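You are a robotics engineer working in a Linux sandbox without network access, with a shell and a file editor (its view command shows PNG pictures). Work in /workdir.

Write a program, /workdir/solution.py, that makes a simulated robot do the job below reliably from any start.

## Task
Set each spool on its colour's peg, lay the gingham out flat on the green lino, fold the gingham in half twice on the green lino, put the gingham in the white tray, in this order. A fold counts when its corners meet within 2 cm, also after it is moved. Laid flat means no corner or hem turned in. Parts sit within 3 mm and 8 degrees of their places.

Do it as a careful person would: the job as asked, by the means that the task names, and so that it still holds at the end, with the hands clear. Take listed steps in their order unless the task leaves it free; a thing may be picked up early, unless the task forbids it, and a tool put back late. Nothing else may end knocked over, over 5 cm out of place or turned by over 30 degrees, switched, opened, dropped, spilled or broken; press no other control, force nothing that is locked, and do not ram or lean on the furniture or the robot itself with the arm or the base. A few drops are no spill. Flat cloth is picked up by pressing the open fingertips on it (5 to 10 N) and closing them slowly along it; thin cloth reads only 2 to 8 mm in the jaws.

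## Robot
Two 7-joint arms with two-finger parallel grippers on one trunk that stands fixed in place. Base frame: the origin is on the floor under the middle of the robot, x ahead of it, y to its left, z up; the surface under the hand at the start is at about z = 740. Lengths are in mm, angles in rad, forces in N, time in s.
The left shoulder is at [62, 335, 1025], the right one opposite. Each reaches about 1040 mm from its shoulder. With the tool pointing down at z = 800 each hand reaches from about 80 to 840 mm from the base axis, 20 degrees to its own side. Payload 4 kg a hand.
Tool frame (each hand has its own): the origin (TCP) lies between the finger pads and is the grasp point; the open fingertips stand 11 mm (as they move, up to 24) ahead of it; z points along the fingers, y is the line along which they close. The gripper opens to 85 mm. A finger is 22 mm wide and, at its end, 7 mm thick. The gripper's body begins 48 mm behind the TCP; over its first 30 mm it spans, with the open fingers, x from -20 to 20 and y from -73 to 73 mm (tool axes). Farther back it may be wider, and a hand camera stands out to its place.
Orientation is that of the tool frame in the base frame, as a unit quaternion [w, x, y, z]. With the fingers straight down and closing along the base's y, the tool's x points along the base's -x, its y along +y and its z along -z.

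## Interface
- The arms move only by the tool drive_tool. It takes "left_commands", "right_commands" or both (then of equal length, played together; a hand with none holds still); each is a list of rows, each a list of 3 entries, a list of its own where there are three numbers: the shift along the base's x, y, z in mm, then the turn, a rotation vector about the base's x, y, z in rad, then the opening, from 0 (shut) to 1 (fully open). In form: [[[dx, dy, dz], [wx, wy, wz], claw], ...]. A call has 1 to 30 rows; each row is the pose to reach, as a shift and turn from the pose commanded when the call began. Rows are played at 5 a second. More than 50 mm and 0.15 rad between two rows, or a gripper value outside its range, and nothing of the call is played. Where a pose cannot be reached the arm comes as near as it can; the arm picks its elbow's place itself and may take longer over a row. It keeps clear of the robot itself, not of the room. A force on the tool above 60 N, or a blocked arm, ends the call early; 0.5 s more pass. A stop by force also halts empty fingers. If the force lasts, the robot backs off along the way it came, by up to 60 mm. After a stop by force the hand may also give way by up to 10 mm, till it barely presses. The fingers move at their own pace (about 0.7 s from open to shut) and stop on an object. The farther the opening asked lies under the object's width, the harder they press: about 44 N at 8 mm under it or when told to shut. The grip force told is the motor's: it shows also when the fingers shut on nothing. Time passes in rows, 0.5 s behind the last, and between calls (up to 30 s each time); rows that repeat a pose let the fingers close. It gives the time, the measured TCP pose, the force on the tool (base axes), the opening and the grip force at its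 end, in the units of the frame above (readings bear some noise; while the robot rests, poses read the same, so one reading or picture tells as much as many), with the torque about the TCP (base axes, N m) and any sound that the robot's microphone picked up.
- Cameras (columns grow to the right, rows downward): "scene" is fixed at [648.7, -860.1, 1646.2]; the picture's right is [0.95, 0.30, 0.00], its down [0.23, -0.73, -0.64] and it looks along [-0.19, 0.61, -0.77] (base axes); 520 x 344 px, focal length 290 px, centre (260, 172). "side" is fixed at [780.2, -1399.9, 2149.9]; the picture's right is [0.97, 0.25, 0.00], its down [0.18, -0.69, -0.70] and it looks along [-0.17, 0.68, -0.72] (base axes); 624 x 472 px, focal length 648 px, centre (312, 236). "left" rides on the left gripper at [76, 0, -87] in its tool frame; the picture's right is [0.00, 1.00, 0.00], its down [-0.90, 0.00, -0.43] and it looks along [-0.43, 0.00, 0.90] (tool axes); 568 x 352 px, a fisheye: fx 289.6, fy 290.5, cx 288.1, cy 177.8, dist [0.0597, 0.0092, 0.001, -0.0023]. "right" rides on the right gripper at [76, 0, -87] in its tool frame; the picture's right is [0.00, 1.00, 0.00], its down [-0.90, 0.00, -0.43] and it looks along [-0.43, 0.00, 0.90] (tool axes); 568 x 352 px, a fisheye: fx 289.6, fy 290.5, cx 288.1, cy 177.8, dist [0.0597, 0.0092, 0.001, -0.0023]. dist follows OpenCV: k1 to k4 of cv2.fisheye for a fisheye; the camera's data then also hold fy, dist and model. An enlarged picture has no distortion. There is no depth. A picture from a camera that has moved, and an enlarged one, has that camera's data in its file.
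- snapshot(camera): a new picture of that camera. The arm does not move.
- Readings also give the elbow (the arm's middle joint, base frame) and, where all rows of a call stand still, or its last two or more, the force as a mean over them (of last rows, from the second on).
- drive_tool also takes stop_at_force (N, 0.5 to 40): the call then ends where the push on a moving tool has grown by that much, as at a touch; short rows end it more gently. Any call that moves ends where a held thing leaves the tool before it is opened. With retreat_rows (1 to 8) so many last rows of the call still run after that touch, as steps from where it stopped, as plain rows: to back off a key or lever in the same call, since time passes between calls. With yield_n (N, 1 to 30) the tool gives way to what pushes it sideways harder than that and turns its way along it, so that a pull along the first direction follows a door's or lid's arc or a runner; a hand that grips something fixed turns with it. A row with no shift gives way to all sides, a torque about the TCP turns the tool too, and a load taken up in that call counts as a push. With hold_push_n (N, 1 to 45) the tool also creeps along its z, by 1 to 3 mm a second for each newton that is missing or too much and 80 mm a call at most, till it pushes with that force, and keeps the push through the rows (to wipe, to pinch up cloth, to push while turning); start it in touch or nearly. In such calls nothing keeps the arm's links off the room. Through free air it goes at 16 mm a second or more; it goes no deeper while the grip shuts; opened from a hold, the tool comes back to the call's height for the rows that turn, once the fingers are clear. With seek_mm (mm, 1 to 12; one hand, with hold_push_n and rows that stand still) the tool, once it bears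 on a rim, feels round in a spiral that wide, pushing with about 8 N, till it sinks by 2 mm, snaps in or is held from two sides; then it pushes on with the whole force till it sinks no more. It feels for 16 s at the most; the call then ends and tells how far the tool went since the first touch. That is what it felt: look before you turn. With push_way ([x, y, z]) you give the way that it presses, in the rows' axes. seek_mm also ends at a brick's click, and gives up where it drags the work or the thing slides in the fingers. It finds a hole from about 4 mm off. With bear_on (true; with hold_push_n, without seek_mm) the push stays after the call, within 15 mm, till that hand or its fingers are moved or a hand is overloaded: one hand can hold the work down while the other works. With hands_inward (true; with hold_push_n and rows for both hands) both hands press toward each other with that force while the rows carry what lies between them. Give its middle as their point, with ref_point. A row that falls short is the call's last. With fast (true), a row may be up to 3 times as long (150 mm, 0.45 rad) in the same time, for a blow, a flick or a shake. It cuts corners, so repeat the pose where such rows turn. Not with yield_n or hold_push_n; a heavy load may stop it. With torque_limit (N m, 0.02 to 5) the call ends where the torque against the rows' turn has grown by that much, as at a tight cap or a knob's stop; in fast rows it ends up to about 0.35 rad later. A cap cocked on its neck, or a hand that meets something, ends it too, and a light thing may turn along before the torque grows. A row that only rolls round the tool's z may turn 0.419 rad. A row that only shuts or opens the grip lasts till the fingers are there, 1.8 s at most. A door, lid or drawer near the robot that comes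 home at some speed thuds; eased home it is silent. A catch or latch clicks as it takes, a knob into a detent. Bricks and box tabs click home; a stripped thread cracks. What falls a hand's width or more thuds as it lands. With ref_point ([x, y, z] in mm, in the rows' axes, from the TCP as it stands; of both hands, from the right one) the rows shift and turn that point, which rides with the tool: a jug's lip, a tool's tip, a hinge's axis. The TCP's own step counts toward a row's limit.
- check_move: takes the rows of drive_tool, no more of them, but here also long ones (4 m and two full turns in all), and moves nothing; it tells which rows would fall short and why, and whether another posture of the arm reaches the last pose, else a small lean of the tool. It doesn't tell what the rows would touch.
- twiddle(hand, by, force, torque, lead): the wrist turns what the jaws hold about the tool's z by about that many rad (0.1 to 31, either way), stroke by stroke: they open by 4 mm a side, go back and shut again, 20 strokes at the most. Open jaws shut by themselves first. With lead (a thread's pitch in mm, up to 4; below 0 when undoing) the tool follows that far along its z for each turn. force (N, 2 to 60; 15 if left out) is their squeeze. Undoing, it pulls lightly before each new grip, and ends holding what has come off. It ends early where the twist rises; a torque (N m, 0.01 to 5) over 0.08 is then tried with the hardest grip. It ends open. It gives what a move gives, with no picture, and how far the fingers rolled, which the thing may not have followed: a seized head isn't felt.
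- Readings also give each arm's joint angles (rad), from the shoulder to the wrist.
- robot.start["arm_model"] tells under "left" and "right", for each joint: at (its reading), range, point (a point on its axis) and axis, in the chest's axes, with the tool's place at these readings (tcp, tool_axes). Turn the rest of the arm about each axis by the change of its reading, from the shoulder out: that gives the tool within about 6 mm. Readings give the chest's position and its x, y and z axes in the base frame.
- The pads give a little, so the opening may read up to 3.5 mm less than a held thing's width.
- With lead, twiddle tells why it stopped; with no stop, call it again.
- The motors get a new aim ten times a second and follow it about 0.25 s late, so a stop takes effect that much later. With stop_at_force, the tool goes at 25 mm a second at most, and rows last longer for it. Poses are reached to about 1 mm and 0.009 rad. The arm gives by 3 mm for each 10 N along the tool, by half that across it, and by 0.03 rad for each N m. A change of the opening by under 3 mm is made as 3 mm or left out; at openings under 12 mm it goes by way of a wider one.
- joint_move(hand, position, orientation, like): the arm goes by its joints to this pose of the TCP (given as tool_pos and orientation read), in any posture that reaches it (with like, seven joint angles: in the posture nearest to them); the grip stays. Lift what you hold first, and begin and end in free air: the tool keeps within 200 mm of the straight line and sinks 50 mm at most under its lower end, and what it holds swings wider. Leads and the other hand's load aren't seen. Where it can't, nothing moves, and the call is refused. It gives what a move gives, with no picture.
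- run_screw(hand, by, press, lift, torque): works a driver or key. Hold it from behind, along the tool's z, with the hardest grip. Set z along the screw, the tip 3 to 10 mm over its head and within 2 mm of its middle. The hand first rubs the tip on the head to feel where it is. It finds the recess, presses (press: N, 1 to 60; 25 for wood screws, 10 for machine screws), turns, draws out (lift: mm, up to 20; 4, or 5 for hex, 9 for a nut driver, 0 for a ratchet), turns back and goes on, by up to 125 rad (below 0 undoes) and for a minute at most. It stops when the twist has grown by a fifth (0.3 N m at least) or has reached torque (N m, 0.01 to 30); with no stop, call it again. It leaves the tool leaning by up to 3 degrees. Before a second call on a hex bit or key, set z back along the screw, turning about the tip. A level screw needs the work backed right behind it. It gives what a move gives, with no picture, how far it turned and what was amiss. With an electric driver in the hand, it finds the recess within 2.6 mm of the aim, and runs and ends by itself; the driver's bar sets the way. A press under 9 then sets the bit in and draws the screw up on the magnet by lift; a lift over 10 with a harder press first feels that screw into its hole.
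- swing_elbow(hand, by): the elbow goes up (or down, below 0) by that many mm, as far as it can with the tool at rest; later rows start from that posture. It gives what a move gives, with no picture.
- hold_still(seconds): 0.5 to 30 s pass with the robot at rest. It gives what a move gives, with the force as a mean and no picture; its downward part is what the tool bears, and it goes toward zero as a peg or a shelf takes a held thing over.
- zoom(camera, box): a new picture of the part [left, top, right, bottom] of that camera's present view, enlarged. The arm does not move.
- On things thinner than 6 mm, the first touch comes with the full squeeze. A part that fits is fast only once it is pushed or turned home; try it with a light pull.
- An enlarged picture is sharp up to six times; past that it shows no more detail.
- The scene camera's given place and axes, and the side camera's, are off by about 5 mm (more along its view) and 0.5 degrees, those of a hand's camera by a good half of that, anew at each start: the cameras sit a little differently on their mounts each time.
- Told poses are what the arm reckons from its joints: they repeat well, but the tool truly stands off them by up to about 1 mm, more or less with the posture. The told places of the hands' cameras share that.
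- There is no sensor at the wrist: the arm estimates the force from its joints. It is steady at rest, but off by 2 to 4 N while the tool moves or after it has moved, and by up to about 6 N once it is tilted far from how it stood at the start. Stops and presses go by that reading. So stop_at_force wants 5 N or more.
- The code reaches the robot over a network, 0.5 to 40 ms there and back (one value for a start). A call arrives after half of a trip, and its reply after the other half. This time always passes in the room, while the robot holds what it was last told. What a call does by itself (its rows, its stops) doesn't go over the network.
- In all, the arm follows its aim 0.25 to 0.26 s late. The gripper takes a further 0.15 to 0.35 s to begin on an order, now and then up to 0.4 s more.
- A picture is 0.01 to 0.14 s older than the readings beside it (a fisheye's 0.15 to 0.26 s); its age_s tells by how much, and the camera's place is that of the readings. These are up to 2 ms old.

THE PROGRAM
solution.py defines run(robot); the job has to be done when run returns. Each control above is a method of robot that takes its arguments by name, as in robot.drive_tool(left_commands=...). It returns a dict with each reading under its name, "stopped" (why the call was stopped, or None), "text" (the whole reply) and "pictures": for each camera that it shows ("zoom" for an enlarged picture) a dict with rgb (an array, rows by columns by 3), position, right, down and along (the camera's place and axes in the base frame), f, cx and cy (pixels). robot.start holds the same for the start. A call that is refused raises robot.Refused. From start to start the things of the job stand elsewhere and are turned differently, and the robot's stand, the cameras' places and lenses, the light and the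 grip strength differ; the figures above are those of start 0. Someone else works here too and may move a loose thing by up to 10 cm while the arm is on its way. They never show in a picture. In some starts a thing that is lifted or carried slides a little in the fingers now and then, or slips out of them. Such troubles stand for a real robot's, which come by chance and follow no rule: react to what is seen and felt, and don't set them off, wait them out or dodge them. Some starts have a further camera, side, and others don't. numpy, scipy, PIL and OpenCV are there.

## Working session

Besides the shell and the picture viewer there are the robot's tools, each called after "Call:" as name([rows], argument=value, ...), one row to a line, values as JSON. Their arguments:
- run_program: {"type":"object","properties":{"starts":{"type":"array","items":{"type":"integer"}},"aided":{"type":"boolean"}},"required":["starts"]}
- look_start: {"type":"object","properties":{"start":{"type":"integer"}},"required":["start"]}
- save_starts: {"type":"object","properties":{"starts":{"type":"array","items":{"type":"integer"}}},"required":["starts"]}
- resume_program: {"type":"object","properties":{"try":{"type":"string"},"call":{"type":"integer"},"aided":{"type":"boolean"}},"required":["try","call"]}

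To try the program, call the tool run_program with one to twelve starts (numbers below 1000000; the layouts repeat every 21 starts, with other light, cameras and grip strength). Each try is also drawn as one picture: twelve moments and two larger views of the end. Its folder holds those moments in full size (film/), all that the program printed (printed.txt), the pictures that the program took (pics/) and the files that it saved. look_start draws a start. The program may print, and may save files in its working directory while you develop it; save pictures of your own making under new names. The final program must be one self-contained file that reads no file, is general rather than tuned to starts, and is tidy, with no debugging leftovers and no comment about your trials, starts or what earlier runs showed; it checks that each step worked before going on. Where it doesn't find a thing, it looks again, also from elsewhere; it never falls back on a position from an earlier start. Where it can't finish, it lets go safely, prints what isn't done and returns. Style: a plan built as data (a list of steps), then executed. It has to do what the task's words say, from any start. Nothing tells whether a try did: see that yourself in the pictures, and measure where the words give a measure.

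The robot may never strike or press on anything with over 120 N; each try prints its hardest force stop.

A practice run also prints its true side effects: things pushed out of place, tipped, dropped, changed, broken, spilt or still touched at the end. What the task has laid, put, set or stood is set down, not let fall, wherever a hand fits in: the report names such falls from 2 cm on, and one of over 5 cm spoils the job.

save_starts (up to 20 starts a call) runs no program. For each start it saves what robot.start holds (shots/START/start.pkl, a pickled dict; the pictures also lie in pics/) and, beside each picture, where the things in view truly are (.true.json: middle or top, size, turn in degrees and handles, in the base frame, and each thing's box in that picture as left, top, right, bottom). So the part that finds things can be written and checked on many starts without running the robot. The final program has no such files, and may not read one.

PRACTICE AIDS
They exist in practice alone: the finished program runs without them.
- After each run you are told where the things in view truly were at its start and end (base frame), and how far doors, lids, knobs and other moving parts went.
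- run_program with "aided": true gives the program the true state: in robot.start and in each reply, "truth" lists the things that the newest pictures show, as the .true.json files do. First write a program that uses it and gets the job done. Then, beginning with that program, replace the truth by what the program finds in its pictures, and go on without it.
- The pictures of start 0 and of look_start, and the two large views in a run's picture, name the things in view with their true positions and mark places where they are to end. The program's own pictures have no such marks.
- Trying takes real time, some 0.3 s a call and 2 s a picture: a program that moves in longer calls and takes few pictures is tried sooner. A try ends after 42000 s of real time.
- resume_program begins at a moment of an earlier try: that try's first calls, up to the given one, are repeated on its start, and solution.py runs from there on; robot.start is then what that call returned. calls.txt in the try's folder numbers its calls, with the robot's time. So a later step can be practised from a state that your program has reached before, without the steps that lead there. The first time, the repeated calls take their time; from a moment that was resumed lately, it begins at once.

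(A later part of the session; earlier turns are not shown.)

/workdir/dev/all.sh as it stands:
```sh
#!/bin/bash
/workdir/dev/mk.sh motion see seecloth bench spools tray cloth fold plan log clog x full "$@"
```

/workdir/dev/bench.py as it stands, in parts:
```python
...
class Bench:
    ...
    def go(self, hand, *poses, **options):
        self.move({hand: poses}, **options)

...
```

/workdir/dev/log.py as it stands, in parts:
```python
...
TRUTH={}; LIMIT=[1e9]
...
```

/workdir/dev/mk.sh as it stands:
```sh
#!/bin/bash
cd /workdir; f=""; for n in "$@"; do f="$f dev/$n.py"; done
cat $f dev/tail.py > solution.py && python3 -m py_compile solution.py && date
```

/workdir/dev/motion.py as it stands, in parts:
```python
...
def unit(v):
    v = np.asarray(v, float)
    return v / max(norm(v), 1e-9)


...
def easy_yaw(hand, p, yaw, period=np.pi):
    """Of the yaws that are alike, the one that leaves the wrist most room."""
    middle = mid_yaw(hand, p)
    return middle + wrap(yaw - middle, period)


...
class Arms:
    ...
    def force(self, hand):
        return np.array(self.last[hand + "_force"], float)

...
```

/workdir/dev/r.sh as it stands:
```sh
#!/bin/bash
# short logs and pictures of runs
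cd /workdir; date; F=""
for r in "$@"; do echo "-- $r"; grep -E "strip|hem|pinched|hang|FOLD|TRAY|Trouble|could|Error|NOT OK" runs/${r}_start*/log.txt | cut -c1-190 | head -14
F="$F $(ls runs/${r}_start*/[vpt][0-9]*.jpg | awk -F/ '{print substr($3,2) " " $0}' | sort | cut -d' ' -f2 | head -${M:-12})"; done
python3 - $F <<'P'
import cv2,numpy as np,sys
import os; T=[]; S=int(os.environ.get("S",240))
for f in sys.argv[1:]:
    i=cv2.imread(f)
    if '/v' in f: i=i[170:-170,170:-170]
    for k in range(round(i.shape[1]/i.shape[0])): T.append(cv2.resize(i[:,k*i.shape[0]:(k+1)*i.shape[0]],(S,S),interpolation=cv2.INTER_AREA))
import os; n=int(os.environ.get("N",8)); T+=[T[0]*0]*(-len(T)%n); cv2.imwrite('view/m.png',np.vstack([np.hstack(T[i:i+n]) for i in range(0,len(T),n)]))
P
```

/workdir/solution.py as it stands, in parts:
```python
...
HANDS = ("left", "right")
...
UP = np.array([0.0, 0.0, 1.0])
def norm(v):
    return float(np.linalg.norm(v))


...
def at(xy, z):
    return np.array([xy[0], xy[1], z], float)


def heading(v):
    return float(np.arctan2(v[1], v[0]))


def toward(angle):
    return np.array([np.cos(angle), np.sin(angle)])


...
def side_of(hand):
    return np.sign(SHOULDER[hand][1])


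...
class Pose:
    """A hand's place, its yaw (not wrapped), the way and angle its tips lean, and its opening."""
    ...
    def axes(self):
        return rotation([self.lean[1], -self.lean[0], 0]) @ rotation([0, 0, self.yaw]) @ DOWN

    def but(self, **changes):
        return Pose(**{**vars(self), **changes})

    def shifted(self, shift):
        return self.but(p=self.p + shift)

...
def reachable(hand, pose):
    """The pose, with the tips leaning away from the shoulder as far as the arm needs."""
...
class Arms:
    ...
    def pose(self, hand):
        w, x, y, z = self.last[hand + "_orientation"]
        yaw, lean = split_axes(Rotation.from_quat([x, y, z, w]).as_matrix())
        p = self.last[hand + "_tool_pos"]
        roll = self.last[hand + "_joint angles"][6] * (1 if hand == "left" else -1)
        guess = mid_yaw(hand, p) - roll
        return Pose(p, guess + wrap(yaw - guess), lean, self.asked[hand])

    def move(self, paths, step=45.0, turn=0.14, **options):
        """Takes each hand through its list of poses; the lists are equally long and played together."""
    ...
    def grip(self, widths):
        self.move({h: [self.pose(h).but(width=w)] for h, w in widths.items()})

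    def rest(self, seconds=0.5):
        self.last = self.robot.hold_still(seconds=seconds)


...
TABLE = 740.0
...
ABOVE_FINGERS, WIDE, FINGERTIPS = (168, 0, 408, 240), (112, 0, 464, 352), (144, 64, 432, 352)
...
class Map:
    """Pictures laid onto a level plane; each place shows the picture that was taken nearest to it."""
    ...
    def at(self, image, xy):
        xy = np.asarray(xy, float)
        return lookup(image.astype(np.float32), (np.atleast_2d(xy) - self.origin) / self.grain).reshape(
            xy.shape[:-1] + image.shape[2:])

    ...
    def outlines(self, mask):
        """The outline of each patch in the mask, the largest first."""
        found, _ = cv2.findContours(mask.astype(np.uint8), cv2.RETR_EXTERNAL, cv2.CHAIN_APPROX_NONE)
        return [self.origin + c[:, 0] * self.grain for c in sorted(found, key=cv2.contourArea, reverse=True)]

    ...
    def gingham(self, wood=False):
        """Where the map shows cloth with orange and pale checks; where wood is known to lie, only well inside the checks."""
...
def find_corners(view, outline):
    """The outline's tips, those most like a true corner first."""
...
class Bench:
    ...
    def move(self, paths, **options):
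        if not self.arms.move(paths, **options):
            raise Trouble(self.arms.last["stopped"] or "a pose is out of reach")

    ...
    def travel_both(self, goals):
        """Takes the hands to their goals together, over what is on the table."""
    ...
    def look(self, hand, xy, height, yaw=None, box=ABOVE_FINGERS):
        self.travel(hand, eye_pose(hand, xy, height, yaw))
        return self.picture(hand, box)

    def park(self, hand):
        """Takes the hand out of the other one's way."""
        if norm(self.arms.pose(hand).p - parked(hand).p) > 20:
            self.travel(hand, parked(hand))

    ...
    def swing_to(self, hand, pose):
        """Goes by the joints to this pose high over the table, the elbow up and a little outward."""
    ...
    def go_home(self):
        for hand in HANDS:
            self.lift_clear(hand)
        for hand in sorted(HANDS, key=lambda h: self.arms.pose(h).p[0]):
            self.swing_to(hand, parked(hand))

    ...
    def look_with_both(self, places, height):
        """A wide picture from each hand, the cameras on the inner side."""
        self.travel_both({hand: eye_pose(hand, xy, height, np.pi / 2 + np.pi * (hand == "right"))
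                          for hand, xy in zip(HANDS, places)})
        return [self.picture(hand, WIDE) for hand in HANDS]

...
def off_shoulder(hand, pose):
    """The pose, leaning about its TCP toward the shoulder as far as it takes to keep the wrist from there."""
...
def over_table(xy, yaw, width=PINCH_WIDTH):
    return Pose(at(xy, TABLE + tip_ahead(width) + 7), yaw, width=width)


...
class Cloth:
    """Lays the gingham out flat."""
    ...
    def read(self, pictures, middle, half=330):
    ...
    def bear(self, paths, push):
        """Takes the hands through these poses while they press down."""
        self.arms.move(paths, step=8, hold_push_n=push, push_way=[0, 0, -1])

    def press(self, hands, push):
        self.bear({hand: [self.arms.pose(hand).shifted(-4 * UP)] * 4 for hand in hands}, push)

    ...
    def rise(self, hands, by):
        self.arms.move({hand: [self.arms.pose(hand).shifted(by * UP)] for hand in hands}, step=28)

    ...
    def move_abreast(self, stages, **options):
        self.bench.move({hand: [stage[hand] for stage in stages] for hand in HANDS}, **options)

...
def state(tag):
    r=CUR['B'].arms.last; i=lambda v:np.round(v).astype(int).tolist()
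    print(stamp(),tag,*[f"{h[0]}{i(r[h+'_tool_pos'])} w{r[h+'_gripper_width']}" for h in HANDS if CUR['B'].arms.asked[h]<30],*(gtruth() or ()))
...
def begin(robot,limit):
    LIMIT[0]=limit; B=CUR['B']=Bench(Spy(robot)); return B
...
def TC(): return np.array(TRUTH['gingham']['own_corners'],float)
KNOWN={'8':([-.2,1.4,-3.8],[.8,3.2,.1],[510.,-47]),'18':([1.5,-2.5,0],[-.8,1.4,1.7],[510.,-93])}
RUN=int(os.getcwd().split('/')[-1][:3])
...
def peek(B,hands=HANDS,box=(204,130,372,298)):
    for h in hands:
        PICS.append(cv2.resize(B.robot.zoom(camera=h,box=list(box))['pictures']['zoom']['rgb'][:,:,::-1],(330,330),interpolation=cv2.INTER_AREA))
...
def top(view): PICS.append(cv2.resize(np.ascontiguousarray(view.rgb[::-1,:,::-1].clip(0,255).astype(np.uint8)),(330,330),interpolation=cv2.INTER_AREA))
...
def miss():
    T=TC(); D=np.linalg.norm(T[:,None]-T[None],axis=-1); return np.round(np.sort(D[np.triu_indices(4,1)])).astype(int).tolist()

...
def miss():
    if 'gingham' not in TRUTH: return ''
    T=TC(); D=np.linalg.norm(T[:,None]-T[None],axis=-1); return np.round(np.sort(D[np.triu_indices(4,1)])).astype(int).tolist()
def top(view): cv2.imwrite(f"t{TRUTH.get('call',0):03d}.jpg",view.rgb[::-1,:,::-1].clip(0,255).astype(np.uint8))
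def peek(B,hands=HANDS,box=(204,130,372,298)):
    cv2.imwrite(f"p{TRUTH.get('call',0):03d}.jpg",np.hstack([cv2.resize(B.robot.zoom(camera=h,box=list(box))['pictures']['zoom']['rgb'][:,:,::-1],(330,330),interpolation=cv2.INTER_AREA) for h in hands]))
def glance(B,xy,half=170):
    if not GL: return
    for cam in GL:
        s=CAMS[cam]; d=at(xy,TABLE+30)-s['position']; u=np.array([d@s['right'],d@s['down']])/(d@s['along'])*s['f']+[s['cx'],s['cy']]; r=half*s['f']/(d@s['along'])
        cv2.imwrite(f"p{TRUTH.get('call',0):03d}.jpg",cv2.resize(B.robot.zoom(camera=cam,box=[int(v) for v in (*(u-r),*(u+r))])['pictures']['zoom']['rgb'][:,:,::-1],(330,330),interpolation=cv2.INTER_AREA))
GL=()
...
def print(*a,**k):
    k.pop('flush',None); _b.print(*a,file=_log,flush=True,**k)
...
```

```bash
cd /workdir && cat dev/seecloth.py dev/tray.py; cut -c1-260 runs/174_start8/log.txt | head -30
```

```text
# ---------------------------------------------------------------- finding the cloth

SIDE, CHECK = 360.0, 21.7
FROM_SIDE, FROM_HEM = 45.0, 10.0


class Hem:
    """A place at the cloth's edge, the way the edge runs there and the way into the cloth."""

    def __init__(self, xy, along, inward):
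        self.xy, self.along, self.inward = xy, along, inward


class Corner:
    """A tip of an outline, the edges a little way from it, and how much it looks like a flat true corner (0 to 1)."""

    def __init__(self, xy, hems, quality):
        self.xy, self.hems, self.quality = xy, hems, quality

    def hem_toward(self, xy):
        return max(self.hems, key=lambda hem: hem.along @ (xy - self.xy))


def evenly(outline):
    """The outline as smooth points a millimetre apart, counterclockwise."""
    closed = np.vstack([outline, outline[:1]])
    closed[:-1] = np.mean([np.roll(outline, k, 0) for k in range(-2, 3)], 0)
    closed[-1] = closed[0]
    run = np.concatenate([[0], np.cumsum(np.linalg.norm(np.diff(closed, axis=0), axis=1))])
    points = np.column_stack([np.interp(np.arange(0, run[-1]), run, closed[:, i]) for i in (0, 1)])
    return points if cv2.contourArea(points.astype(np.float32), oriented=True) > 0 else points[::-1]


def fit_edge(points):
    """The middle of the points, the way they run and how far they stray from that line."""
    middle = points.mean(0)
    _, spread, axes = np.linalg.svd(points - middle, full_matrices=False)
    return middle, axes[0] * np.sign(axes[0] @ (points[-1] - points[0])), spread[1] / np.sqrt(len(points))


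def crossing(a, e, b, f):
    """Where the line through a along e meets the line through b along f."""
    return a + e * np.linalg.lstsq(np.column_stack([e, -f]), b - a, rcond=None)[0][0]


def tint_at(view, places):
    tint = view.at(np.log(view.rgb[..., 0] / view.rgb[..., 2]), places)
    return tint - tint.mean()


def checks_along(view, xy, edges):
    """The share of the pattern at a corner that is made up of stripes along its two edges."""
    places = lattice(*[np.arange(3, 44)] * 2)
    tint = tint_at(view, xy + places @ np.array(edges))
    powers = [max(abs(np.mean(tint * np.exp(2j * np.pi * places[:, i] / (CHECK * k)))) ** 2 for k in (0.89, 0.945, 1))
              for i in (0, 1)]
    return 4 * np.sqrt(powers[0] * powers[1]) / max(tint.var(), 1e-4)


def stripes(view, xy, way, inward, depth):
    """The stripes that run inward from this place, as a wave along that way: 1j if one begins there, -1j if one ends."""
    places = lattice(np.linspace(-CHECK, CHECK, 44, endpoint=False), np.arange(4, depth))
    return np.mean(tint_at(view, xy + places @ np.array([way, inward])) * np.exp(2j * np.pi * places[:, 0] / CHECK))


def find_corners(view, outline):
    """The outline's tips, those most like a true corner first."""
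    points = evenly(outline)
    ahead, behind = (np.roll(points, k, 0) - points for k in (-22, 22))
    angle = np.arctan2(ahead[:, 0] * behind[:, 1] - ahead[:, 1] * behind[:, 0], np.sum(ahead * behind, 1)) % (2 * np.pi)
    sharpest = np.min([np.roll(angle, k) for k in range(-22, 23)], 0)
    corners = []
    for i in np.flatnonzero((angle <= sharpest) & (angle < 2.4)):
        def edges(first, last):
            return [fit_edge(points[(i + s * np.arange(first, last)) % len(points)]) for s in (1, -1)]

        (a, e, stray_e), (b, f, stray_f) = edges(7, 44)
        meet = crossing(a, e, b, f)
        blunt = np.linalg.norm(points - meet, axis=1).min()
        xy = meet if blunt < 7 else points[i]
        shape = np.exp(-(e @ f / 0.45) ** 2 - (max(stray_e, stray_f) / 2.5) ** 2 - (max(blunt - 2.5, 0) / 5) ** 2)
        beside = lattice([-9], np.arange(-9, 30, 3))
        free = view.at(view.seen & (view.warmth < 0.11), xy + np.vstack([beside, beside[:, ::-1]]) @ np.array([e, f]))
        hems = [Hem(middle + way * (FROM_SIDE - (middle - xy) @ way), way, s * across(way))
                for s, (middle, way, _) in zip((1, -1), edges(20, 75))]
        corners.append(Corner(xy, hems, shape * free.mean() ** 2 * checks_along(view, xy, (e, f))))
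    return sorted(corners, key=lambda corner: -corner.quality)


class Sheet:
    """The four-sided figure that fits an outline, and how far the outline falls short of it."""

    def __init__(self, outline):
        points = evenly(outline)
        corners = cv2.boxPoints(cv2.minAreaRect(points.astype(np.float32))).astype(float)
        corners = np.array(sorted(corners, key=lambda corner: heading(corner - points.mean(0))))
        for band in (40, 15, 8):
            lines = []
            for a, b in zip(corners, np.roll(corners, -1, 0)):
                along, inside = (points - a) @ (b - a) / norm(b - a) ** 2, (points - a) @ across(unit(b - a))
                near = (abs(along - 0.5) < 0.42) & (abs(inside) < band)
                lines.append(fit_edge(points[near])[:2] if near.sum() > 30 else (a, unit(b - a)))
            corners = np.array([crossing(*lines[i - 1], *lines[i]) for i in range(4)])
        self.corners, self.middle, self.area = corners, corners.mean(0), area(outline)
        self.sides = np.linalg.norm(np.roll(corners, -1, 0) - corners, axis=1)
        rims = [np.linspace(corners[i - 1], corners[i], 80) for i in range(4)]
        self.flaw = -min(cv2.pointPolygonTest(points.astype(np.float32), tuple(p), True) for p in np.vstack(rims))

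    def is_flat(self):
        return self.sides.min() > SIDE - 12 and self.flaw < 8 and 0.995 < self.area / SIDE ** 2 < 1.1

    def edge_middles(self, way):
        """The middles of the four edges, counterclockwise from the one that lies that way."""
        middles = (self.corners + np.roll(self.corners, -1, 0)) / 2
        return np.roll(middles, -np.argmax(middles @ way), 0)

    def extent(self, way):
        """The lengths of the two sides that run most nearly that way."""
        first = np.argmax((np.roll(self.corners, -1, 0) - self.corners) @ way / self.sides)
        return self.sides[[first, first - 2]]


# ---------------------------------------------------------------- the tray

TRAY_HALF, TRAY_INSIDE, TRAY_RIM, TRAY_PLAY = 130.0, 126.0, TABLE + 30, 42.0


def whiteness(view):
    return view.seen & (view.saturation < 0.25) & (view.rgb[..., 2] > 1.15 * view.ground[..., 2])


def fit_tray(view, near):
    """The middle of the white square that lies about there and the way its sides run, most nearly along -y; or None."""
    white, side = blur(whiteness(view), 1.5), np.linspace(-100, 100, 9)
    best = np.array([near[0], near[1], -np.pi / 2])
    for span, swing, gap in ((104, np.pi / 4, 11), (10, 0.1, 3), (2, 0.02, 1.5)):
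        trials = best + lattice(*[np.linspace(-limit, limit, 27) for limit in (span, span, swing)])
        cos, sin = np.cos(trials[:, 2:]), np.sin(trials[:, 2:])

        def share(half):
            u, v = np.vstack([lattice(side, [-half, half]), lattice([-half, half], side)]).T
            return view.at(white, trials[:, None, :2] + np.stack([cos * u - sin * v, sin * u + cos * v], -1)).mean(1)

        contrast = share(TRAY_HALF - gap) - share(TRAY_HALF + gap)
        if gap > 10 and contrast.max() < 0.45:
            return None
        best = trials[contrast.argmax()]
    return best[:2], toward(wrap(best[2] + np.pi / 2, np.pi / 2) - np.pi / 2)


class Tray:
    """Finds the white tray, and slides it a little if it is in the way."""

    def __init__(self, bench):
        self.bench, self.arms = bench, bench.arms
        self.middle, self.way, self.picture, self.slid = None, None, None, False

    def find(self):
        """Looks at the tray from straight above."""
        bench = self.bench
        table = bench.table
        depth = table.distance(~whiteness(table)) * bench.lino
        brightest = table.xy[np.unravel_index(depth.argmax(), depth.shape)]
        bench.park("left")
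        for place in [self.middle] * (self.middle is not None) + [brightest] + list(lattice((420, 620), (-450, -250, -50))):
            for _ in range(3):
                self.picture = bench.look("right", place, 430, box=WIDE)
                found = fit_tray(Map([self.picture], TRAY_RIM, place, 290), place)
                if not found:
                    break
                if norm(found[0] - place) < 45:
                    self.middle, self.way = found
                    return
                place = found[0]
        raise Trouble("the tray is not in sight")

    def slide(self, by):
        """Pushes the tray that far along its sides, with both open fingers on its wall."""
        hand, wall = "right", self.middle - (TRAY_HALF + 11) * self.way
        pose = Pose(at(wall, TABLE + 12 + tip_ahead(FULL_OPENING)), easy_yaw(hand, wall, heading(self.way)))
        self.bench.travel(hand, pose.shifted(at(-16 * self.way, 0)))
        self.slid = True
        self.arms.go(hand, pose.shifted(at(by * self.way, 0)), stop_at_force=20)
        self.bench.go(hand, *[self.arms.pose(hand).shifted(at(-10 * self.way, rise)) for rise in (0, 60)])

    def overhang(self, outline):
        """How far the outline reaches beyond the inside of the tray."""
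        return abs((outline - self.middle) @ np.array([self.way, across(self.way)]).T).max() - TRAY_INSIDE
{'s': 14, 'w': 62, 'push': 5, 'drag': 110, 'slant': 0.5}
[6 t332] strip [[506, 129, 742], [507, -230, 741], [511, -232, 742], [508, 122, 748]] 0.5
{'left': array([318.2, 123.3]), 'right': array([509.9, 130.7])}
[15 t351] pinched l[329, 114, 790] w2.4 r[500, 120, 786] w1.6 [[495, 114, 763], [508, -227, 741], [511, -229, 742], [493, 111, 783]] 0.46
[0.382, 0.579, -0.393, 2.169, 0.476, 0.473, -0.4] [0.613, 1.059, -0.438, 1.054, 0.428, 1.117, -0.209]
[17 t358] hang l[612, 106, 1142] w2.4 r[691, -50, 1142] w1.6 [[692, -42, 1119], [651, -27, 790], [573, 64, 769], [656, -27, 1035]] 0.09
[19 t362] trailed l[271, -81, 898] w2.4 r[354, -235, 898] w1.6 [[346, -230, 876], [563, -92, 741], [505, 17, 741], [310, -201, 777]] 0.37
[21 t365] over l[441, 13, 873] w2.4 r[526, -140, 872] w1.6 [[518, -136, 850], [563, -92, 741], [505, 17, 741], [448, -114, 764]] 0.25
low [[ 563.  -92.]
 [ 505.   17.]
 [ 448. -113.]] [505.3 -62.7]
[24 t369] laid [56, 75, 80, 109, 123, 126] l[418, 85, 770] w2.4 r[499, -64, 770] w1.6 [[493, -63, 746], [560, -96, 741], [508, 15, 741], [438, -67, 755]] 0.27
[26 t372] FOLD [50, 78, 88, 109, 123, 126] [[487, -70, 748], [560, -96, 741], [508, 15, 741], [438, -67, 755]] 0.27
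```

```bash
cd /workdir
cat > dev/e68.py <<'E'
def run(robot):
    global GL; GL=()
    B=begin(robot,3000); l,r,p=KNOWN[os.getcwd().split('start')[-1]]; B.offsets={'left':np.array(l),'right':np.array(r)}
    A=B.arms; A.rest(); C=Cloth(B,None,None)
    P=dict(s=18,push=5,pull=130,yaw=0,z=22,short=10,tilt=0); P.update(VAR.get(RUN,{})); print(P); P['w']=2*(P['s']+11)+8
    v=C.view=Map(B.look_with_both([np.array([420.,-47+115*side_of(h)]) for h in HANDS],470),TABLE+2,(420,-47),330)
    o=v.outlines(v.gingham(v.xy[...,0]<305))[0]; cs=find_corners(v,o); state('strip')
    K={h:min(cs,key=lambda c:norm(c.xy-xy)).xy for h,xy in (('right',(325,-230)),('left',(510,-230)))}; print(K)
    line=heading(K['left']-K['right']); d=toward(line+np.pi/2); roll={'right':1.25*np.pi,'left':.75*np.pi}
    poses={h:over_table(K[h]+P['s']*toward(line+np.pi/2+side_of(h)*np.pi/4),line+roll[h],P['w']) for h in HANDS}
    B.park('right')
    for h in HANDS: B.swing_to(h,reachable(h,poses[h].shifted(at(45*side_of(h)*toward(line),170))))
    B.travel_both(poses); peek(B); C.press(poses,P['push'])
    C.bear({h:[A.pose(h).but(width=0)] for h in poses},P['push']); C.rise(poses,28); state('pinched')
    mid=(poses['left'].p+poses['right'].p)[:2]/2; gap=norm(poses['left'].p-poses['right'].p)-2
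    def stage(u,z,t=0.):
        o={}
        for h in HANDS:
            out=side_of(h)*toward(line); tip=at(mid+u*d+gap/2*out,TABLE+z)
            q=reachable(h,Pose(tip+18*UP,line+roll[h]+side_of(h)*t*P['yaw'],-t*P['tilt']*d,0)); o[h]=off_shoulder(h,q.but(p=tip-18*q.axes[:,2]))
        return o
    L=360-P['s']*.7-P['pull']
    C.move_abreast([stage(0,60),stage(L-300,120)]+([stage(L-320,125)] if P['pull'] else []),step=25); state('pulled')
    C.move_abreast([stage(L-170,160,.3),stage(L-80,100,.7)],step=25); state('over'); GL=('side',); glance(B,mid+(L-100)*d,200)
    T=TC(); low=T[T[:,2]<790,:2]; L=(low.mean(0)-mid)@d-P['short']; print('aim',L)
    C.move_abreast([stage(L-25,P['z']+25,1),stage(L,P['z'],1)],step=15); state(f'laid {miss()}'); peek(B); glance(B,mid+(L-70)*d,150)
    A.grip({h:36 for h in HANDS}); state(f'open {miss()}'); A.move({h:[A.pose(h).shifted(at(8*d,z)) for z in (15,60)] for h in HANDS},step=15); state(f'FOLD {miss()}')
    B.go_home(); c=mid+(L-80)*d; top(Map([B.look('right',c,330,box=WIDE)],TABLE+5,c,130,.5))
VAR={175:{},176:dict(yaw=.8),177:dict(yaw=1.57)}
E
dev/all.sh e68 && python3 -c "import ast;ast.parse(open('solution.py').read())" && echo ok
```

```text
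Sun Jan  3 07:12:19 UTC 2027
ok
```

Call:
resume_program(try="106_start8", call=164, aided=true)

```text
start 8: the program ran to its end; ended at 375 s after 31 calls; force stops 0; side effects: none; picture: runs/175_start8/film.png
truly, at the start (base frame, mm): red linen spool middle [493.0, 207.0, 769.0], turned -90.0 degrees; green linen spool middle [641.0, 231.0, 769.0], turned -14.0 degrees; blue linen spool middle [373.0, 207.0, 769.0], turned -90.0 degrees; yellow linen spool middle [433.0, 207.0, 769.0], turned -90.0 degrees; black linen spool middle [553.0, 207.0, 769.0], turned -90.0 degrees; gingham middle [778.0, 235.0, 759.0], its own corners [[781.0, 200.0, 742.0], [794.0, 108.0, 756.0], [798.0, 100.0, 763.0], [672.0, 289.0, 741.0]], 27% lying open; green lino top [590.0, -85.0, 740.0], turned -90.0 degrees; fabric tray top [476.0, -430.0, 744.0], turned -73.0 degrees; thread stand middle [493.0, 295.0, 772.0], turned -90.0 degrees; thread board middle [493.0, 255.0, 744.0], turned -90.0 degrees; white tray middle [476.0, -430.0, 755.0], turned -73.0 degrees; yellow painting t-shirt middle [766.0, -410.0, 775.0], its own corners (two of the hem, then the upper outer ends) [[847.0, -415.0, 742.0], [771.0, -433.0, 741.0], [750.0, -312.0, 741.0], [827.0, -483.0, 743.0]], the middle of its top edge [674.0, -357.0, 742.0], 17% lying open
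truly, at the end (base frame, mm): red linen spool middle [493.0, 207.0, 769.0], turned -90.0 degrees; green linen spool middle [672.0, 236.0, 754.0], turned -90.0 degrees; blue linen spool middle [373.0, 207.0, 769.0], turned -90.0 degrees; yellow linen spool middle [433.0, 207.0, 769.0], turned -90.0 degrees; black linen spool middle [553.0, 207.0, 769.0], turned -90.0 degrees; gingham middle [404.0, -96.0, 746.0], its own corners [[499.0, -22.0, 742.0], [330.0, -171.0, 753.0], [505.0, -86.0, 749.0], [501.0, -29.0, 745.0]], 22% lying open; green lino top [590.0, -85.0, 740.0], turned -90.0 degrees; fabric tray top [476.0, -430.0, 744.0], turned -73.0 degrees; white tray middle [476.0, -430.0, 755.0], turned -73.0 degrees; thread stand middle [493.0, 295.0, 772.0], turned -90.0 degrees; thread board middle [493.0, 255.0, 744.0], turned -90.0 degrees
```

```bash
cd /workdir && cut -c1-230 runs/175_start8/log.txt | head -30; S=330 N=4 M=12 dev/r.sh 175 >/dev/null
```

```text
{'s': 18, 'push': 5, 'pull': 130, 'yaw': 0, 'z': 22, 'short': 10, 'tilt': 0}
[6 t332] strip [[506, 129, 742], [507, -230, 741], [511, -232, 742], [508, 122, 748]] 0.5
{'right': array([ 321.3, -226. ]), 'left': array([ 513.4, -231.6])}
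[15 t353] pinched l[500, -218, 785] w1.6 r[334, -213, 791] w2.4 [[510, 125, 742], [492, -231, 741], [495, -212, 768], [512, 117, 747]] 0.47
[16 t355] pulled l[494, -316, 884] w1.6 r[333, -317, 883] w2.4 [[499, -22, 742], [410, -313, 741], [492, -316, 865], [501, -30, 748]] 0.4
[17 t358] over l[504, -82, 858] w1.6 r[339, -76, 858] w2.4 [[499, -22, 742], [330, -173, 752], [498, -76, 840], [501, -29, 748]] 0.22
aim 132.08469374446696
[19 t360] laid [9, 53, 61, 192, 222, 226] l[504, -86, 779] w1.6 r[340, -82, 780] w2.4 [[499, -22, 742], [330, -171, 753], [499, -80, 762], [501, -29, 747]] 0.22
[23 t362] open [8, 56, 64, 195, 222, 226] [[499, -22, 742], [330, -171, 753], [505, -85, 749], [501, -29, 745]] 0.22
[24 t363] FOLD [8, 57, 65, 195, 222, 226] [[499, -22, 742], [330, -171, 753], [505, -86, 749], [501, -29, 745]] 0.22
```

View /workdir/view/m.png

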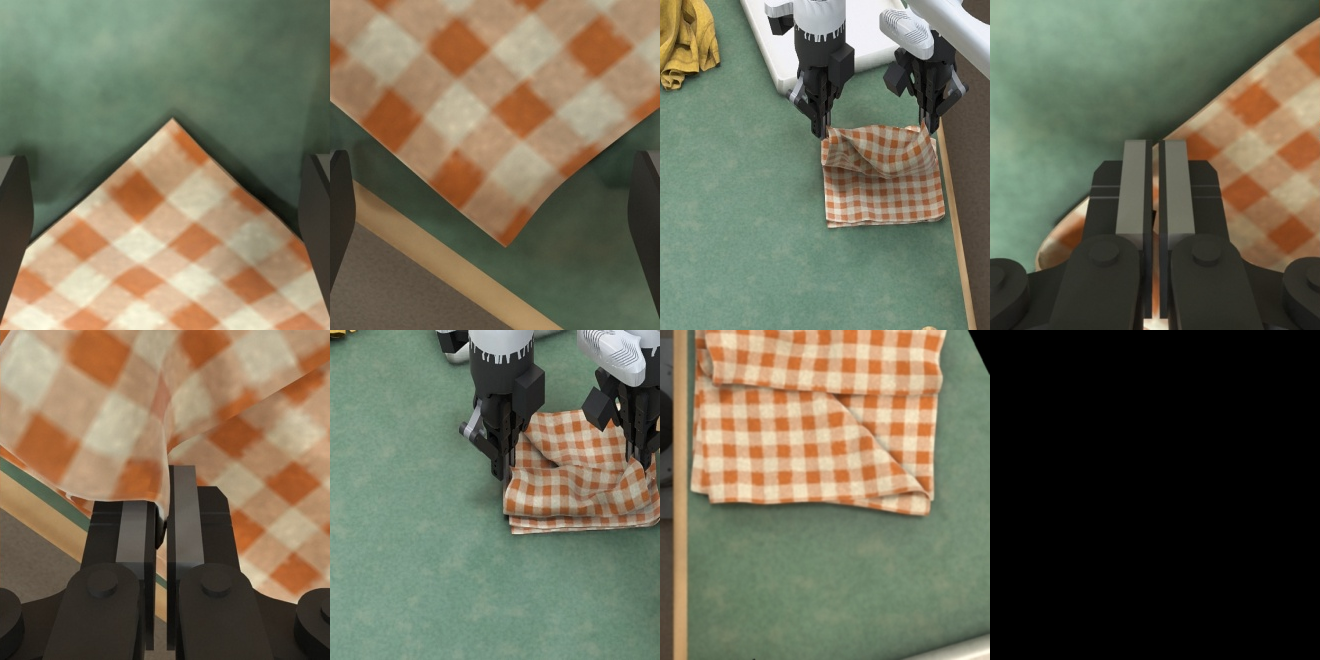

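```bash
cd /workdir
cat > dev/e69.py <<'E'
def run(robot):
    global GL; GL=()
    B=begin(robot,3000); l,r,p=KNOWN[os.getcwd().split('start')[-1]]; B.offsets={'left':np.array(l),'right':np.array(r)}
    A=B.arms; A.rest(); C=Cloth(B,None,None)
    P=dict(s=27,push=10,n=2,lat=0,lean=0); P.update(VAR.get(RUN,{})); print(P); w=P.get('w',min(2*(P['s']+11)+8,85))
    for k in range(P['n']):
        v=C.view=Map(B.look_with_both([np.array([420.,-47+115*side_of(h)]) for h in HANDS],470),TABLE+2,(420,-47),330)
        o=v.outlines(v.gingham(v.xy[...,0]<305))[0]; cs=find_corners(v,o); state('strip'); poses={}
        for h in HANDS:
            s=side_of(h); c=min(cs,key=lambda c:norm(c.xy-(510,-50+180*s))).xy; inward=unit([-1,-s])
            xy=c+P['s']*inward+P['lat']*unit([1,-s]); poses[h]=over_table(xy,easy_yaw(h,xy,heading(inward),2*np.pi),w)
        B.travel_both(poses); C.press(poses,P['push'])
        C.bear({h:[A.pose(h).but(width=0)] for h in poses},P['push']); C.rise(poses,28)
        A.move({h:[A.pose(h).shifted([10,0,45])] for h in HANDS},step=25); A.rest(); state('pinched'); peek(B)
        A.move({h:[poses[h].but(p=at(poses[h].p,TABLE+z)+[x,0,0],width=0) for x,z in ((0,55),(3,36))] for h in HANDS},step=15)
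        A.grip({h:40 for h in HANDS}); C.rise(HANDS,55); state(f'FOLD {miss()}')
    g=TC(); pics=B.look_with_both([g[0,:2],g[1,:2]],200)
    for k in (0,1): top(Map([pics[k]],TABLE+4,g[k,:2],60,.4)); TRUTH['call']+=1
VAR={176:{},177:dict(s=22,push=14),178:dict(s=27,push=10,lat=3)}
E
dev/all.sh e69
```

```text
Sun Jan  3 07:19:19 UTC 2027
```

Call:
resume_program(try="106_start8", call=164, aided=true)

```text
start 8: the program ran to its end; ended at 387 s after 38 calls; force stops 0; side effects: none; picture: runs/176_start8/film.png
truly, at the start (base frame, mm): red linen spool middle [493.0, 207.0, 769.0], turned -90.0 degrees; green linen spool middle [641.0, 231.0, 769.0], turned -14.0 degrees; blue linen spool middle [373.0, 207.0, 769.0], turned -90.0 degrees; yellow linen spool middle [433.0, 207.0, 769.0], turned -90.0 degrees; black linen spool middle [553.0, 207.0, 769.0], turned -90.0 degrees; gingham middle [778.0, 235.0, 759.0], its own corners [[781.0, 200.0, 742.0], [794.0, 108.0, 756.0], [798.0, 100.0, 763.0], [672.0, 289.0, 741.0]], 27% lying open; green lino top [590.0, -85.0, 740.0], turned -90.0 degrees; fabric tray top [476.0, -430.0, 744.0], turned -73.0 degrees; thread stand middle [493.0, 295.0, 772.0], turned -90.0 degrees; thread board middle [493.0, 255.0, 744.0], turned -90.0 degrees; white tray middle [476.0, -430.0, 755.0], turned -73.0 degrees; yellow painting t-shirt middle [766.0, -410.0, 775.0], its own corners (two of the hem, then the upper outer ends) [[847.0, -415.0, 742.0], [771.0, -433.0, 741.0], [750.0, -312.0, 741.0], [827.0, -483.0, 743.0]], the middle of its top edge [674.0, -357.0, 742.0], 17% lying open
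truly, at the end (base frame, mm): red linen spool middle [493.0, 207.0, 769.0], turned -90.0 degrees; green linen spool middle [672.0, 236.0, 754.0], turned -90.0 degrees; blue linen spool middle [373.0, 207.0, 769.0], turned -90.0 degrees; yellow linen spool middle [433.0, 207.0, 769.0], turned -90.0 degrees; black linen spool middle [553.0, 207.0, 769.0], turned -90.0 degrees; gingham middle [482.0, -47.0, 747.0], its own corners [[522.0, 123.0, 748.0], [484.0, -161.0, 778.0], [479.0, -196.0, 747.0], [532.0, 120.0, 752.0]], 40% lying open; green lino top [590.0, -85.0, 740.0], turned -90.0 degrees; fabric tray top [476.0, -430.0, 744.0], turned -73.0 degrees; thread board middle [493.0, 255.0, 744.0], turned -90.0 degrees; thread stand middle [493.0, 295.0, 772.0], turned -90.0 degrees; white tray middle [476.0, -430.0, 755.0], turned -73.0 degrees; yellow painting t-shirt middle [766.0, -410.0, 775.0], its own corners (two of the hem, then the upper outer ends) [[847.0, -415.0, 742.0], [771.0, -433.0, 741.0], [750.0, -312.0, 741.0], [827.0, -483.0, 743.0]], the middle of its top edge [674.0, -357.0, 742.0], 17% lying open; wing nut middle [627.0, -620.0, 751.0], turned -10.0 degrees
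```

Call:
resume_program(try="106_start8", call=164, aided=true)

```text
start 8: the program ran to its end; ended at 388 s after 38 calls; force stops 0; side effects: none; picture: runs/177_start8/film.png
truly, at the start (base frame, mm): red linen spool middle [493.0, 207.0, 769.0], turned -90.0 degrees; green linen spool middle [641.0, 231.0, 769.0], turned -14.0 degrees; blue linen spool middle [373.0, 207.0, 769.0], turned -90.0 degrees; yellow linen spool middle [433.0, 207.0, 769.0], turned -90.0 degrees; black linen spool middle [553.0, 207.0, 769.0], turned -90.0 degrees; gingham middle [778.0, 235.0, 759.0], its own corners [[781.0, 200.0, 742.0], [794.0, 108.0, 756.0], [798.0, 100.0, 763.0], [672.0, 289.0, 741.0]], 27% lying open; green lino top [590.0, -85.0, 740.0], turned -90.0 degrees; fabric tray top [476.0, -430.0, 744.0], turned -73.0 degrees; thread stand middle [493.0, 295.0, 772.0], turned -90.0 degrees; thread board middle [493.0, 255.0, 744.0], turned -90.0 degrees; white tray middle [476.0, -430.0, 755.0], turned -73.0 degrees; yellow painting t-shirt middle [766.0, -410.0, 775.0], its own corners (two of the hem, then the upper outer ends) [[847.0, -415.0, 742.0], [771.0, -433.0, 741.0], [750.0, -312.0, 741.0], [827.0, -483.0, 743.0]], the middle of its top edge [674.0, -357.0, 742.0], 17% lying open
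truly, at the end (base frame, mm): red linen spool middle [493.0, 207.0, 769.0], turned -90.0 degrees; green linen spool middle [672.0, 236.0, 754.0], turned -90.0 degrees; blue linen spool middle [373.0, 207.0, 769.0], turned -90.0 degrees; yellow linen spool middle [433.0, 207.0, 769.0], turned -90.0 degrees; black linen spool middle [553.0, 207.0, 769.0], turned -90.0 degrees; gingham middle [481.0, -43.0, 749.0], its own corners [[528.0, 123.0, 741.0], [535.0, -206.0, 741.0], [550.0, -209.0, 741.0], [520.0, 130.0, 741.0]], 37% lying open; green lino top [590.0, -85.0, 740.0], turned -90.0 degrees; fabric tray top [476.0, -430.0, 744.0], turned -73.0 degrees; thread board middle [493.0, 255.0, 744.0], turned -90.0 degrees; thread stand middle [493.0, 295.0, 772.0], turned -90.0 degrees; white tray middle [476.0, -430.0, 755.0], turned -73.0 degrees; yellow painting t-shirt middle [766.0, -410.0, 775.0], its own corners (two of the hem, then the upper outer ends) [[847.0, -415.0, 742.0], [771.0, -433.0, 741.0], [750.0, -312.0, 741.0], [827.0, -483.0, 743.0]], the middle of its top edge [674.0, -357.0, 742.0], 17% lying open; wing nut middle [627.0, -620.0, 751.0], turned -10.0 degrees; wing nut middle [692.0, -620.0, 751.0], turned 7.0 degrees; black collar middle [595.0, -665.0, 746.0], turned -90.0 degrees; wing nut middle [757.0, -620.0, 751.0], turned -2.0 degrees
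```

```bash
cd /workdir && S=270 N=6 M=12 dev/r.sh 176 177
```

```text
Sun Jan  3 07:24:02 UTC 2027
-- 176
[6 t332] strip [[506, 129, 742], [507, -230, 741], [511, -232, 742], [508, 122, 748]] 0.5
[12 t349] pinched l[500, 112, 831] w2.8 r[504, -213, 832] w2.0 [[504, 116, 815], [498, -208, 832], [432, -204, 746], [487, 107, 838]] 0.39
[17 t353] FOLD [11, 58, 300, 306, 339, 344] [[532, 122, 745], [472, -177, 775], [434, -208, 744], [534, 116, 754]] 0.47
[22 t360] strip [[532, 122, 745], [542, -227, 741], [434, -208, 744], [534, 116, 754]] 0.48
[28 t376] pinched l[528, 101, 833] w4.4 r[536, -204, 833] w1.6 [[533, 107, 819], [527, -196, 834], [477, -196, 752], [534, 105, 830]] 0.37
[33 t380] FOLD [11, 47, 286, 288, 320, 322] [[522, 123, 748], [484, -161, 778], [479, -196, 747], [532, 120, 752]] 0.4
-- 177
[6 t332] strip [[506, 129, 742], [507, -230, 741], [511, -232, 742], [508, 122, 748]] 0.5
[12 t349] pinched l[504, 116, 830] w3.2 r[507, -216, 831] w2.4 [[507, 120, 820], [507, -216, 809], [507, -216, 837], [505, 115, 814]] 0.4
[17 t353] FOLD [3, 31, 344, 345, 345, 346] [[526, 126, 743], [503, -219, 741], [534, -219, 743], [528, 125, 741]] 0.45
[22 t360] strip [[526, 126, 743], [503, -219, 741], [534, -219, 743], [528, 125, 741]] 0.45
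[26 t374]   NOT OK {'left': (array([515., 102., 793.]), 3.93, array([ 0., -0.]), array([511., 105., 782.]), 3.93, [0.522, 0.77, 0.105, 1.648, -0.119, 0.726, -1.143]), 'right': (array([ 522.,
[28 t376] pinched l[521, 105, 827] w3.6 r[530, -201, 830] w4.0 [[532, 118, 815], [524, -197, 799], [540, -211, 807], [528, 113, 821]] 0.31
[33 t380] FOLD [11, 15, 329, 333, 336, 340] [[528, 123, 741], [535, -206, 741], [550, -209, 741], [520, 130, 741]] 0.37
```

View /workdir/view/m.png

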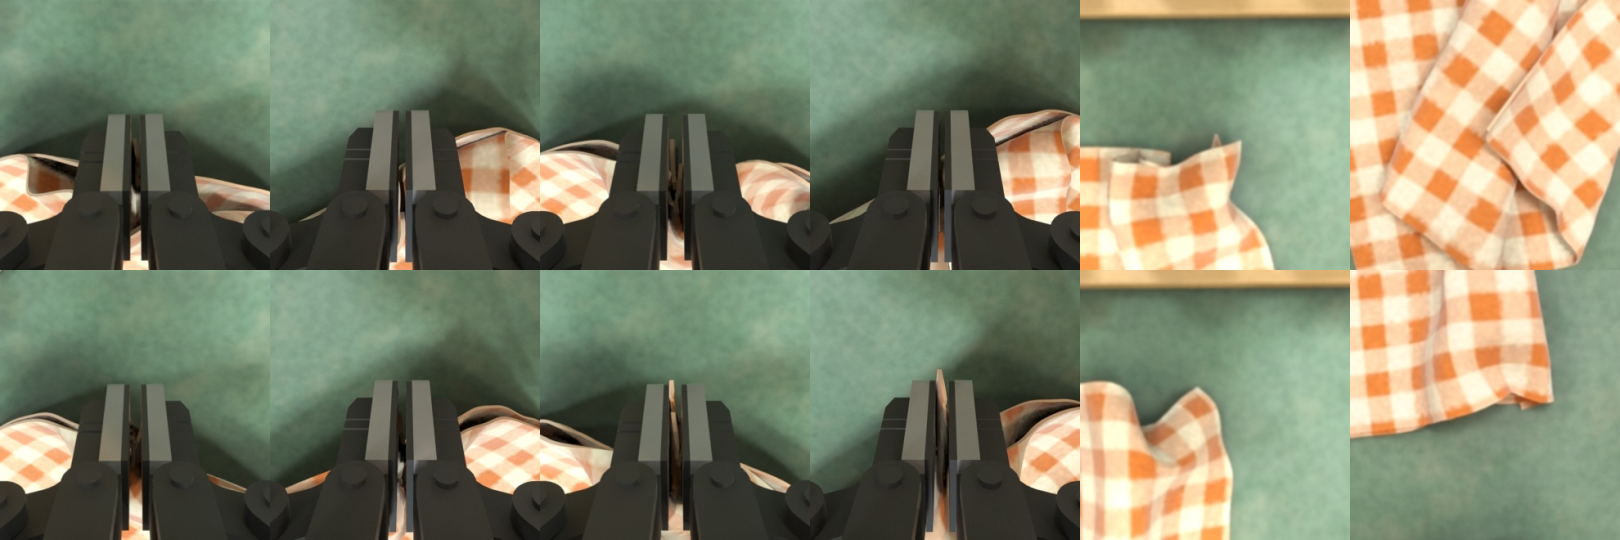

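```bash
cd /workdir
cat > dev/e70.py <<'E'
def run(robot):
    global GL; GL=()
    B=begin(robot,3000); l,r,p=KNOWN[os.getcwd().split('start')[-1]]; B.offsets={'left':np.array(l),'right':np.array(r)}
    A=B.arms; A.rest(); C=Cloth(B,None,None)
    P=dict(s=15,push=6,pull=130,z=16,short=27,face=28,side=18,w=44,al=.4,rot=1.6,taut=0); P.update(VAR.get(RUN,{})); print(P)
    v=C.view=Map(B.look_with_both([np.array([420.,-47+115*side_of(h)]) for h in HANDS],470),TABLE+2,(420,-47),330)
    o=v.outlines(v.gingham(v.xy[...,0]<305))[0]; cs=find_corners(v,o); state('strip')
    M,K=[min(cs,key=lambda c:norm(c.xy-xy)).xy for xy in ((325,-230),(510,-230))]; print(M,K)
    line=heading(K-M); e=toward(line); d=toward(line+np.pi/2); roll={'right':1.25*np.pi,'left':np.pi}
    pin=K-P['side']*e+P['face']*d
    poses={'right':over_table(M+P['s']*unit(e+d),line+roll['right'],2*(P['s']+11)+8),'left':over_table(pin-P['w']/2*d,line+roll['left'],P['w'])}
    B.park('right')
    for h in HANDS: B.swing_to(h,reachable(h,poses[h].shifted(at(45*side_of(h)*e,170))))
    B.travel_both(poses); C.press(poses,P['push'])
    C.bear({'right':[A.pose('right').but(width=0)]},P['push'])
    n=toward(line+np.pi/2-P['al']); q=A.pose('right'); R=(pin-q.p[:2])@n+P['taut']
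    A.go('right',*[q.shifted(at(R*(1-np.cos(a))*n,R*np.sin(a))) for a in np.linspace(0,P['rot'],5)[1:]],step=20); A.rest(); state('hem up'); print(A.force('left'),A.force('right')); peek(B,['left']); GL=('side',); glance(B,pin,110)
    q=A.pose('left').but(width=P['w'])
    C.bear({'left':[q.but(width=P['w']*(1-t)).shifted(at(.45*P['w']*t*d,0)) for t in np.linspace(0,1,7)[1:]]},P['push']); C.bear({'left':[A.pose('left').but(width=0)]},P['push']); state('pinched'); peek(B,['left'])
    a=M+P['s']*.7*e; b=K-P['side']*e
    def stage(u,z,t=0.):
        o={}
        for h,xy,dz,du in (('right',a+2*e,P['face']-12,0),('left',b,0,0)):
            q=reachable(h,Pose(at(xy+u*d,TABLE+z+dz+24),line+roll[h],width=0)); o[h]=off_shoulder(h,q.but(p=q.p-24*UP-24*q.axes[:,2]))
        return o
    L=360-P['face']-P['pull']
    C.move_abreast([stage(45,50),stage(L-270,105),stage(L-290,110)],step=25); state('hang')
    C.move_abreast([stage(L-150,135),stage(L-70,85)],step=25); glance(B,M+(L-100)*d+90*e,200)
    T=TC(); low=T[T[:,1]>-60,:2]; L=(low.mean(0)-b)@d-P['short']; print('aim',L,low)
    C.move_abreast([stage(L-20,P['z']+20),stage(L,P['z'])],step=15); state(f'laid {miss()}'); peek(B); glance(B,M+(L-70)*d+90*e,150)
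    A.grip({h:30 for h in HANDS}); state(f'open {miss()}'); A.move({h:[A.pose(h).shifted(at(y*d,z)) for y,z in ((18,8),(25,60))] for h in HANDS},step=15); state(f'FOLD {miss()}')
    B.go_home(); c=M+(L-60)*d+90*e; top(Map([B.look('right',c,330,box=WIDE)],TABLE+5,c,130,.5))
VAR={}
E
dev/all.sh e70
```

```text
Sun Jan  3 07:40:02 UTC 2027
```

Call:
resume_program(try="106_start8", call=164, aided=true)

```text
start 8: the program ran to its end; ended at 385 s after 35 calls; force stops 0; side effects: none; picture: runs/178_start8/film.png
truly, at the start (base frame, mm): red linen spool middle [493.0, 207.0, 769.0], turned -90.0 degrees; green linen spool middle [641.0, 231.0, 769.0], turned -14.0 degrees; blue linen spool middle [373.0, 207.0, 769.0], turned -90.0 degrees; yellow linen spool middle [433.0, 207.0, 769.0], turned -90.0 degrees; black linen spool middle [553.0, 207.0, 769.0], turned -90.0 degrees; gingham middle [778.0, 235.0, 759.0], its own corners [[781.0, 200.0, 742.0], [794.0, 108.0, 756.0], [798.0, 100.0, 763.0], [672.0, 289.0, 741.0]], 27% lying open; green lino top [590.0, -85.0, 740.0], turned -90.0 degrees; fabric tray top [476.0, -430.0, 744.0], turned -73.0 degrees; thread stand middle [493.0, 295.0, 772.0], turned -90.0 degrees; thread board middle [493.0, 255.0, 744.0], turned -90.0 degrees; white tray middle [476.0, -430.0, 755.0], turned -73.0 degrees; yellow painting t-shirt middle [766.0, -410.0, 775.0], its own corners (two of the hem, then the upper outer ends) [[847.0, -415.0, 742.0], [771.0, -433.0, 741.0], [750.0, -312.0, 741.0], [827.0, -483.0, 743.0]], the middle of its top edge [674.0, -357.0, 742.0], 17% lying open
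truly, at the end (base frame, mm): red linen spool middle [493.0, 207.0, 769.0], turned -90.0 degrees; green linen spool middle [672.0, 236.0, 754.0], turned -90.0 degrees; blue linen spool middle [373.0, 207.0, 769.0], turned -90.0 degrees; yellow linen spool middle [433.0, 207.0, 769.0], turned -90.0 degrees; black linen spool middle [553.0, 207.0, 769.0], turned -90.0 degrees; gingham middle [410.0, -104.0, 745.0], its own corners [[503.0, -31.0, 741.0], [372.0, -175.0, 757.0], [517.0, -13.0, 741.0], [505.0, -37.0, 743.0]], 28% lying open; green lino top [590.0, -85.0, 740.0], turned -90.0 degrees; fabric tray top [476.0, -430.0, 744.0], turned -73.0 degrees; white tray middle [476.0, -430.0, 755.0], turned -73.0 degrees; thread stand middle [493.0, 295.0, 772.0], turned -90.0 degrees; thread board middle [493.0, 255.0, 744.0], turned -90.0 degrees
```

```bash
cd /workdir && cut -c1-230 runs/178_start8/log.txt | head -30; S=330 N=4 M=12 dev/r.sh 178 >/dev/null
```

```text
{'s': 15, 'push': 6, 'pull': 130, 'z': 16, 'short': 27, 'face': 28, 'side': 18, 'w': 44, 'al': 0.4, 'rot': 1.6, 'taut': 0}
[6 t332] strip [[506, 129, 742], [507, -230, 741], [511, -232, 742], [508, 122, 748]] 0.5
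[ 321.4 -226. ] [ 513.3 -231.7]
[13 t357]   NOT OK {'right': (array([ 366., -141.,  844.]), 3.9, array([0., 0.]), array([ 359., -158.,  838.]), 3.9, [0.284, 0.443, -0.309, 2.128, 0.236, 0.602, -0.002])} None ['right hand out of reach, approached as far as the ar
[14 t358] hem up r[359, -158, 838] w2.0 [[507, 129, 742], [494, -226, 743], [502, -221, 757], [508, 122, 748]] 0.44
[-1.8  2.8  7.1] [ 1.6 -2.9 -2.1]
[18 t360] pinched l[495, -208, 767] w2.0 r[359, -158, 838] w2.0 [[512, 122, 742], [489, -230, 741], [499, -208, 761], [513, 115, 748]] 0.44
[20 t363] hang l[489, -310, 868] w2.0 r[331, -314, 891] w2.0 [[503, -30, 742], [409, -313, 741], [494, -312, 864], [504, -37, 748]] 0.41
aim 170.34974856778072 [[503. -31.]
 [505. -37.]]
[23 t367] laid [8, 38, 45, 176, 191, 196] l[501, -61, 780] w2.0 r[339, -56, 796] w2.0 [[503, -30, 742], [372, -175, 758], [505, -61, 775], [504, -37, 745]] 0.24
[27 t368] open [9, 60, 68, 161, 193, 196] [[503, -31, 742], [372, -176, 757], [492, -75, 792], [505, -37, 748]] 0.24
[28 t370] FOLD [7, 23, 27, 192, 195, 218] [[503, -31, 741], [372, -175, 757], [517, -13, 741], [505, -37, 743]] 0.28
```

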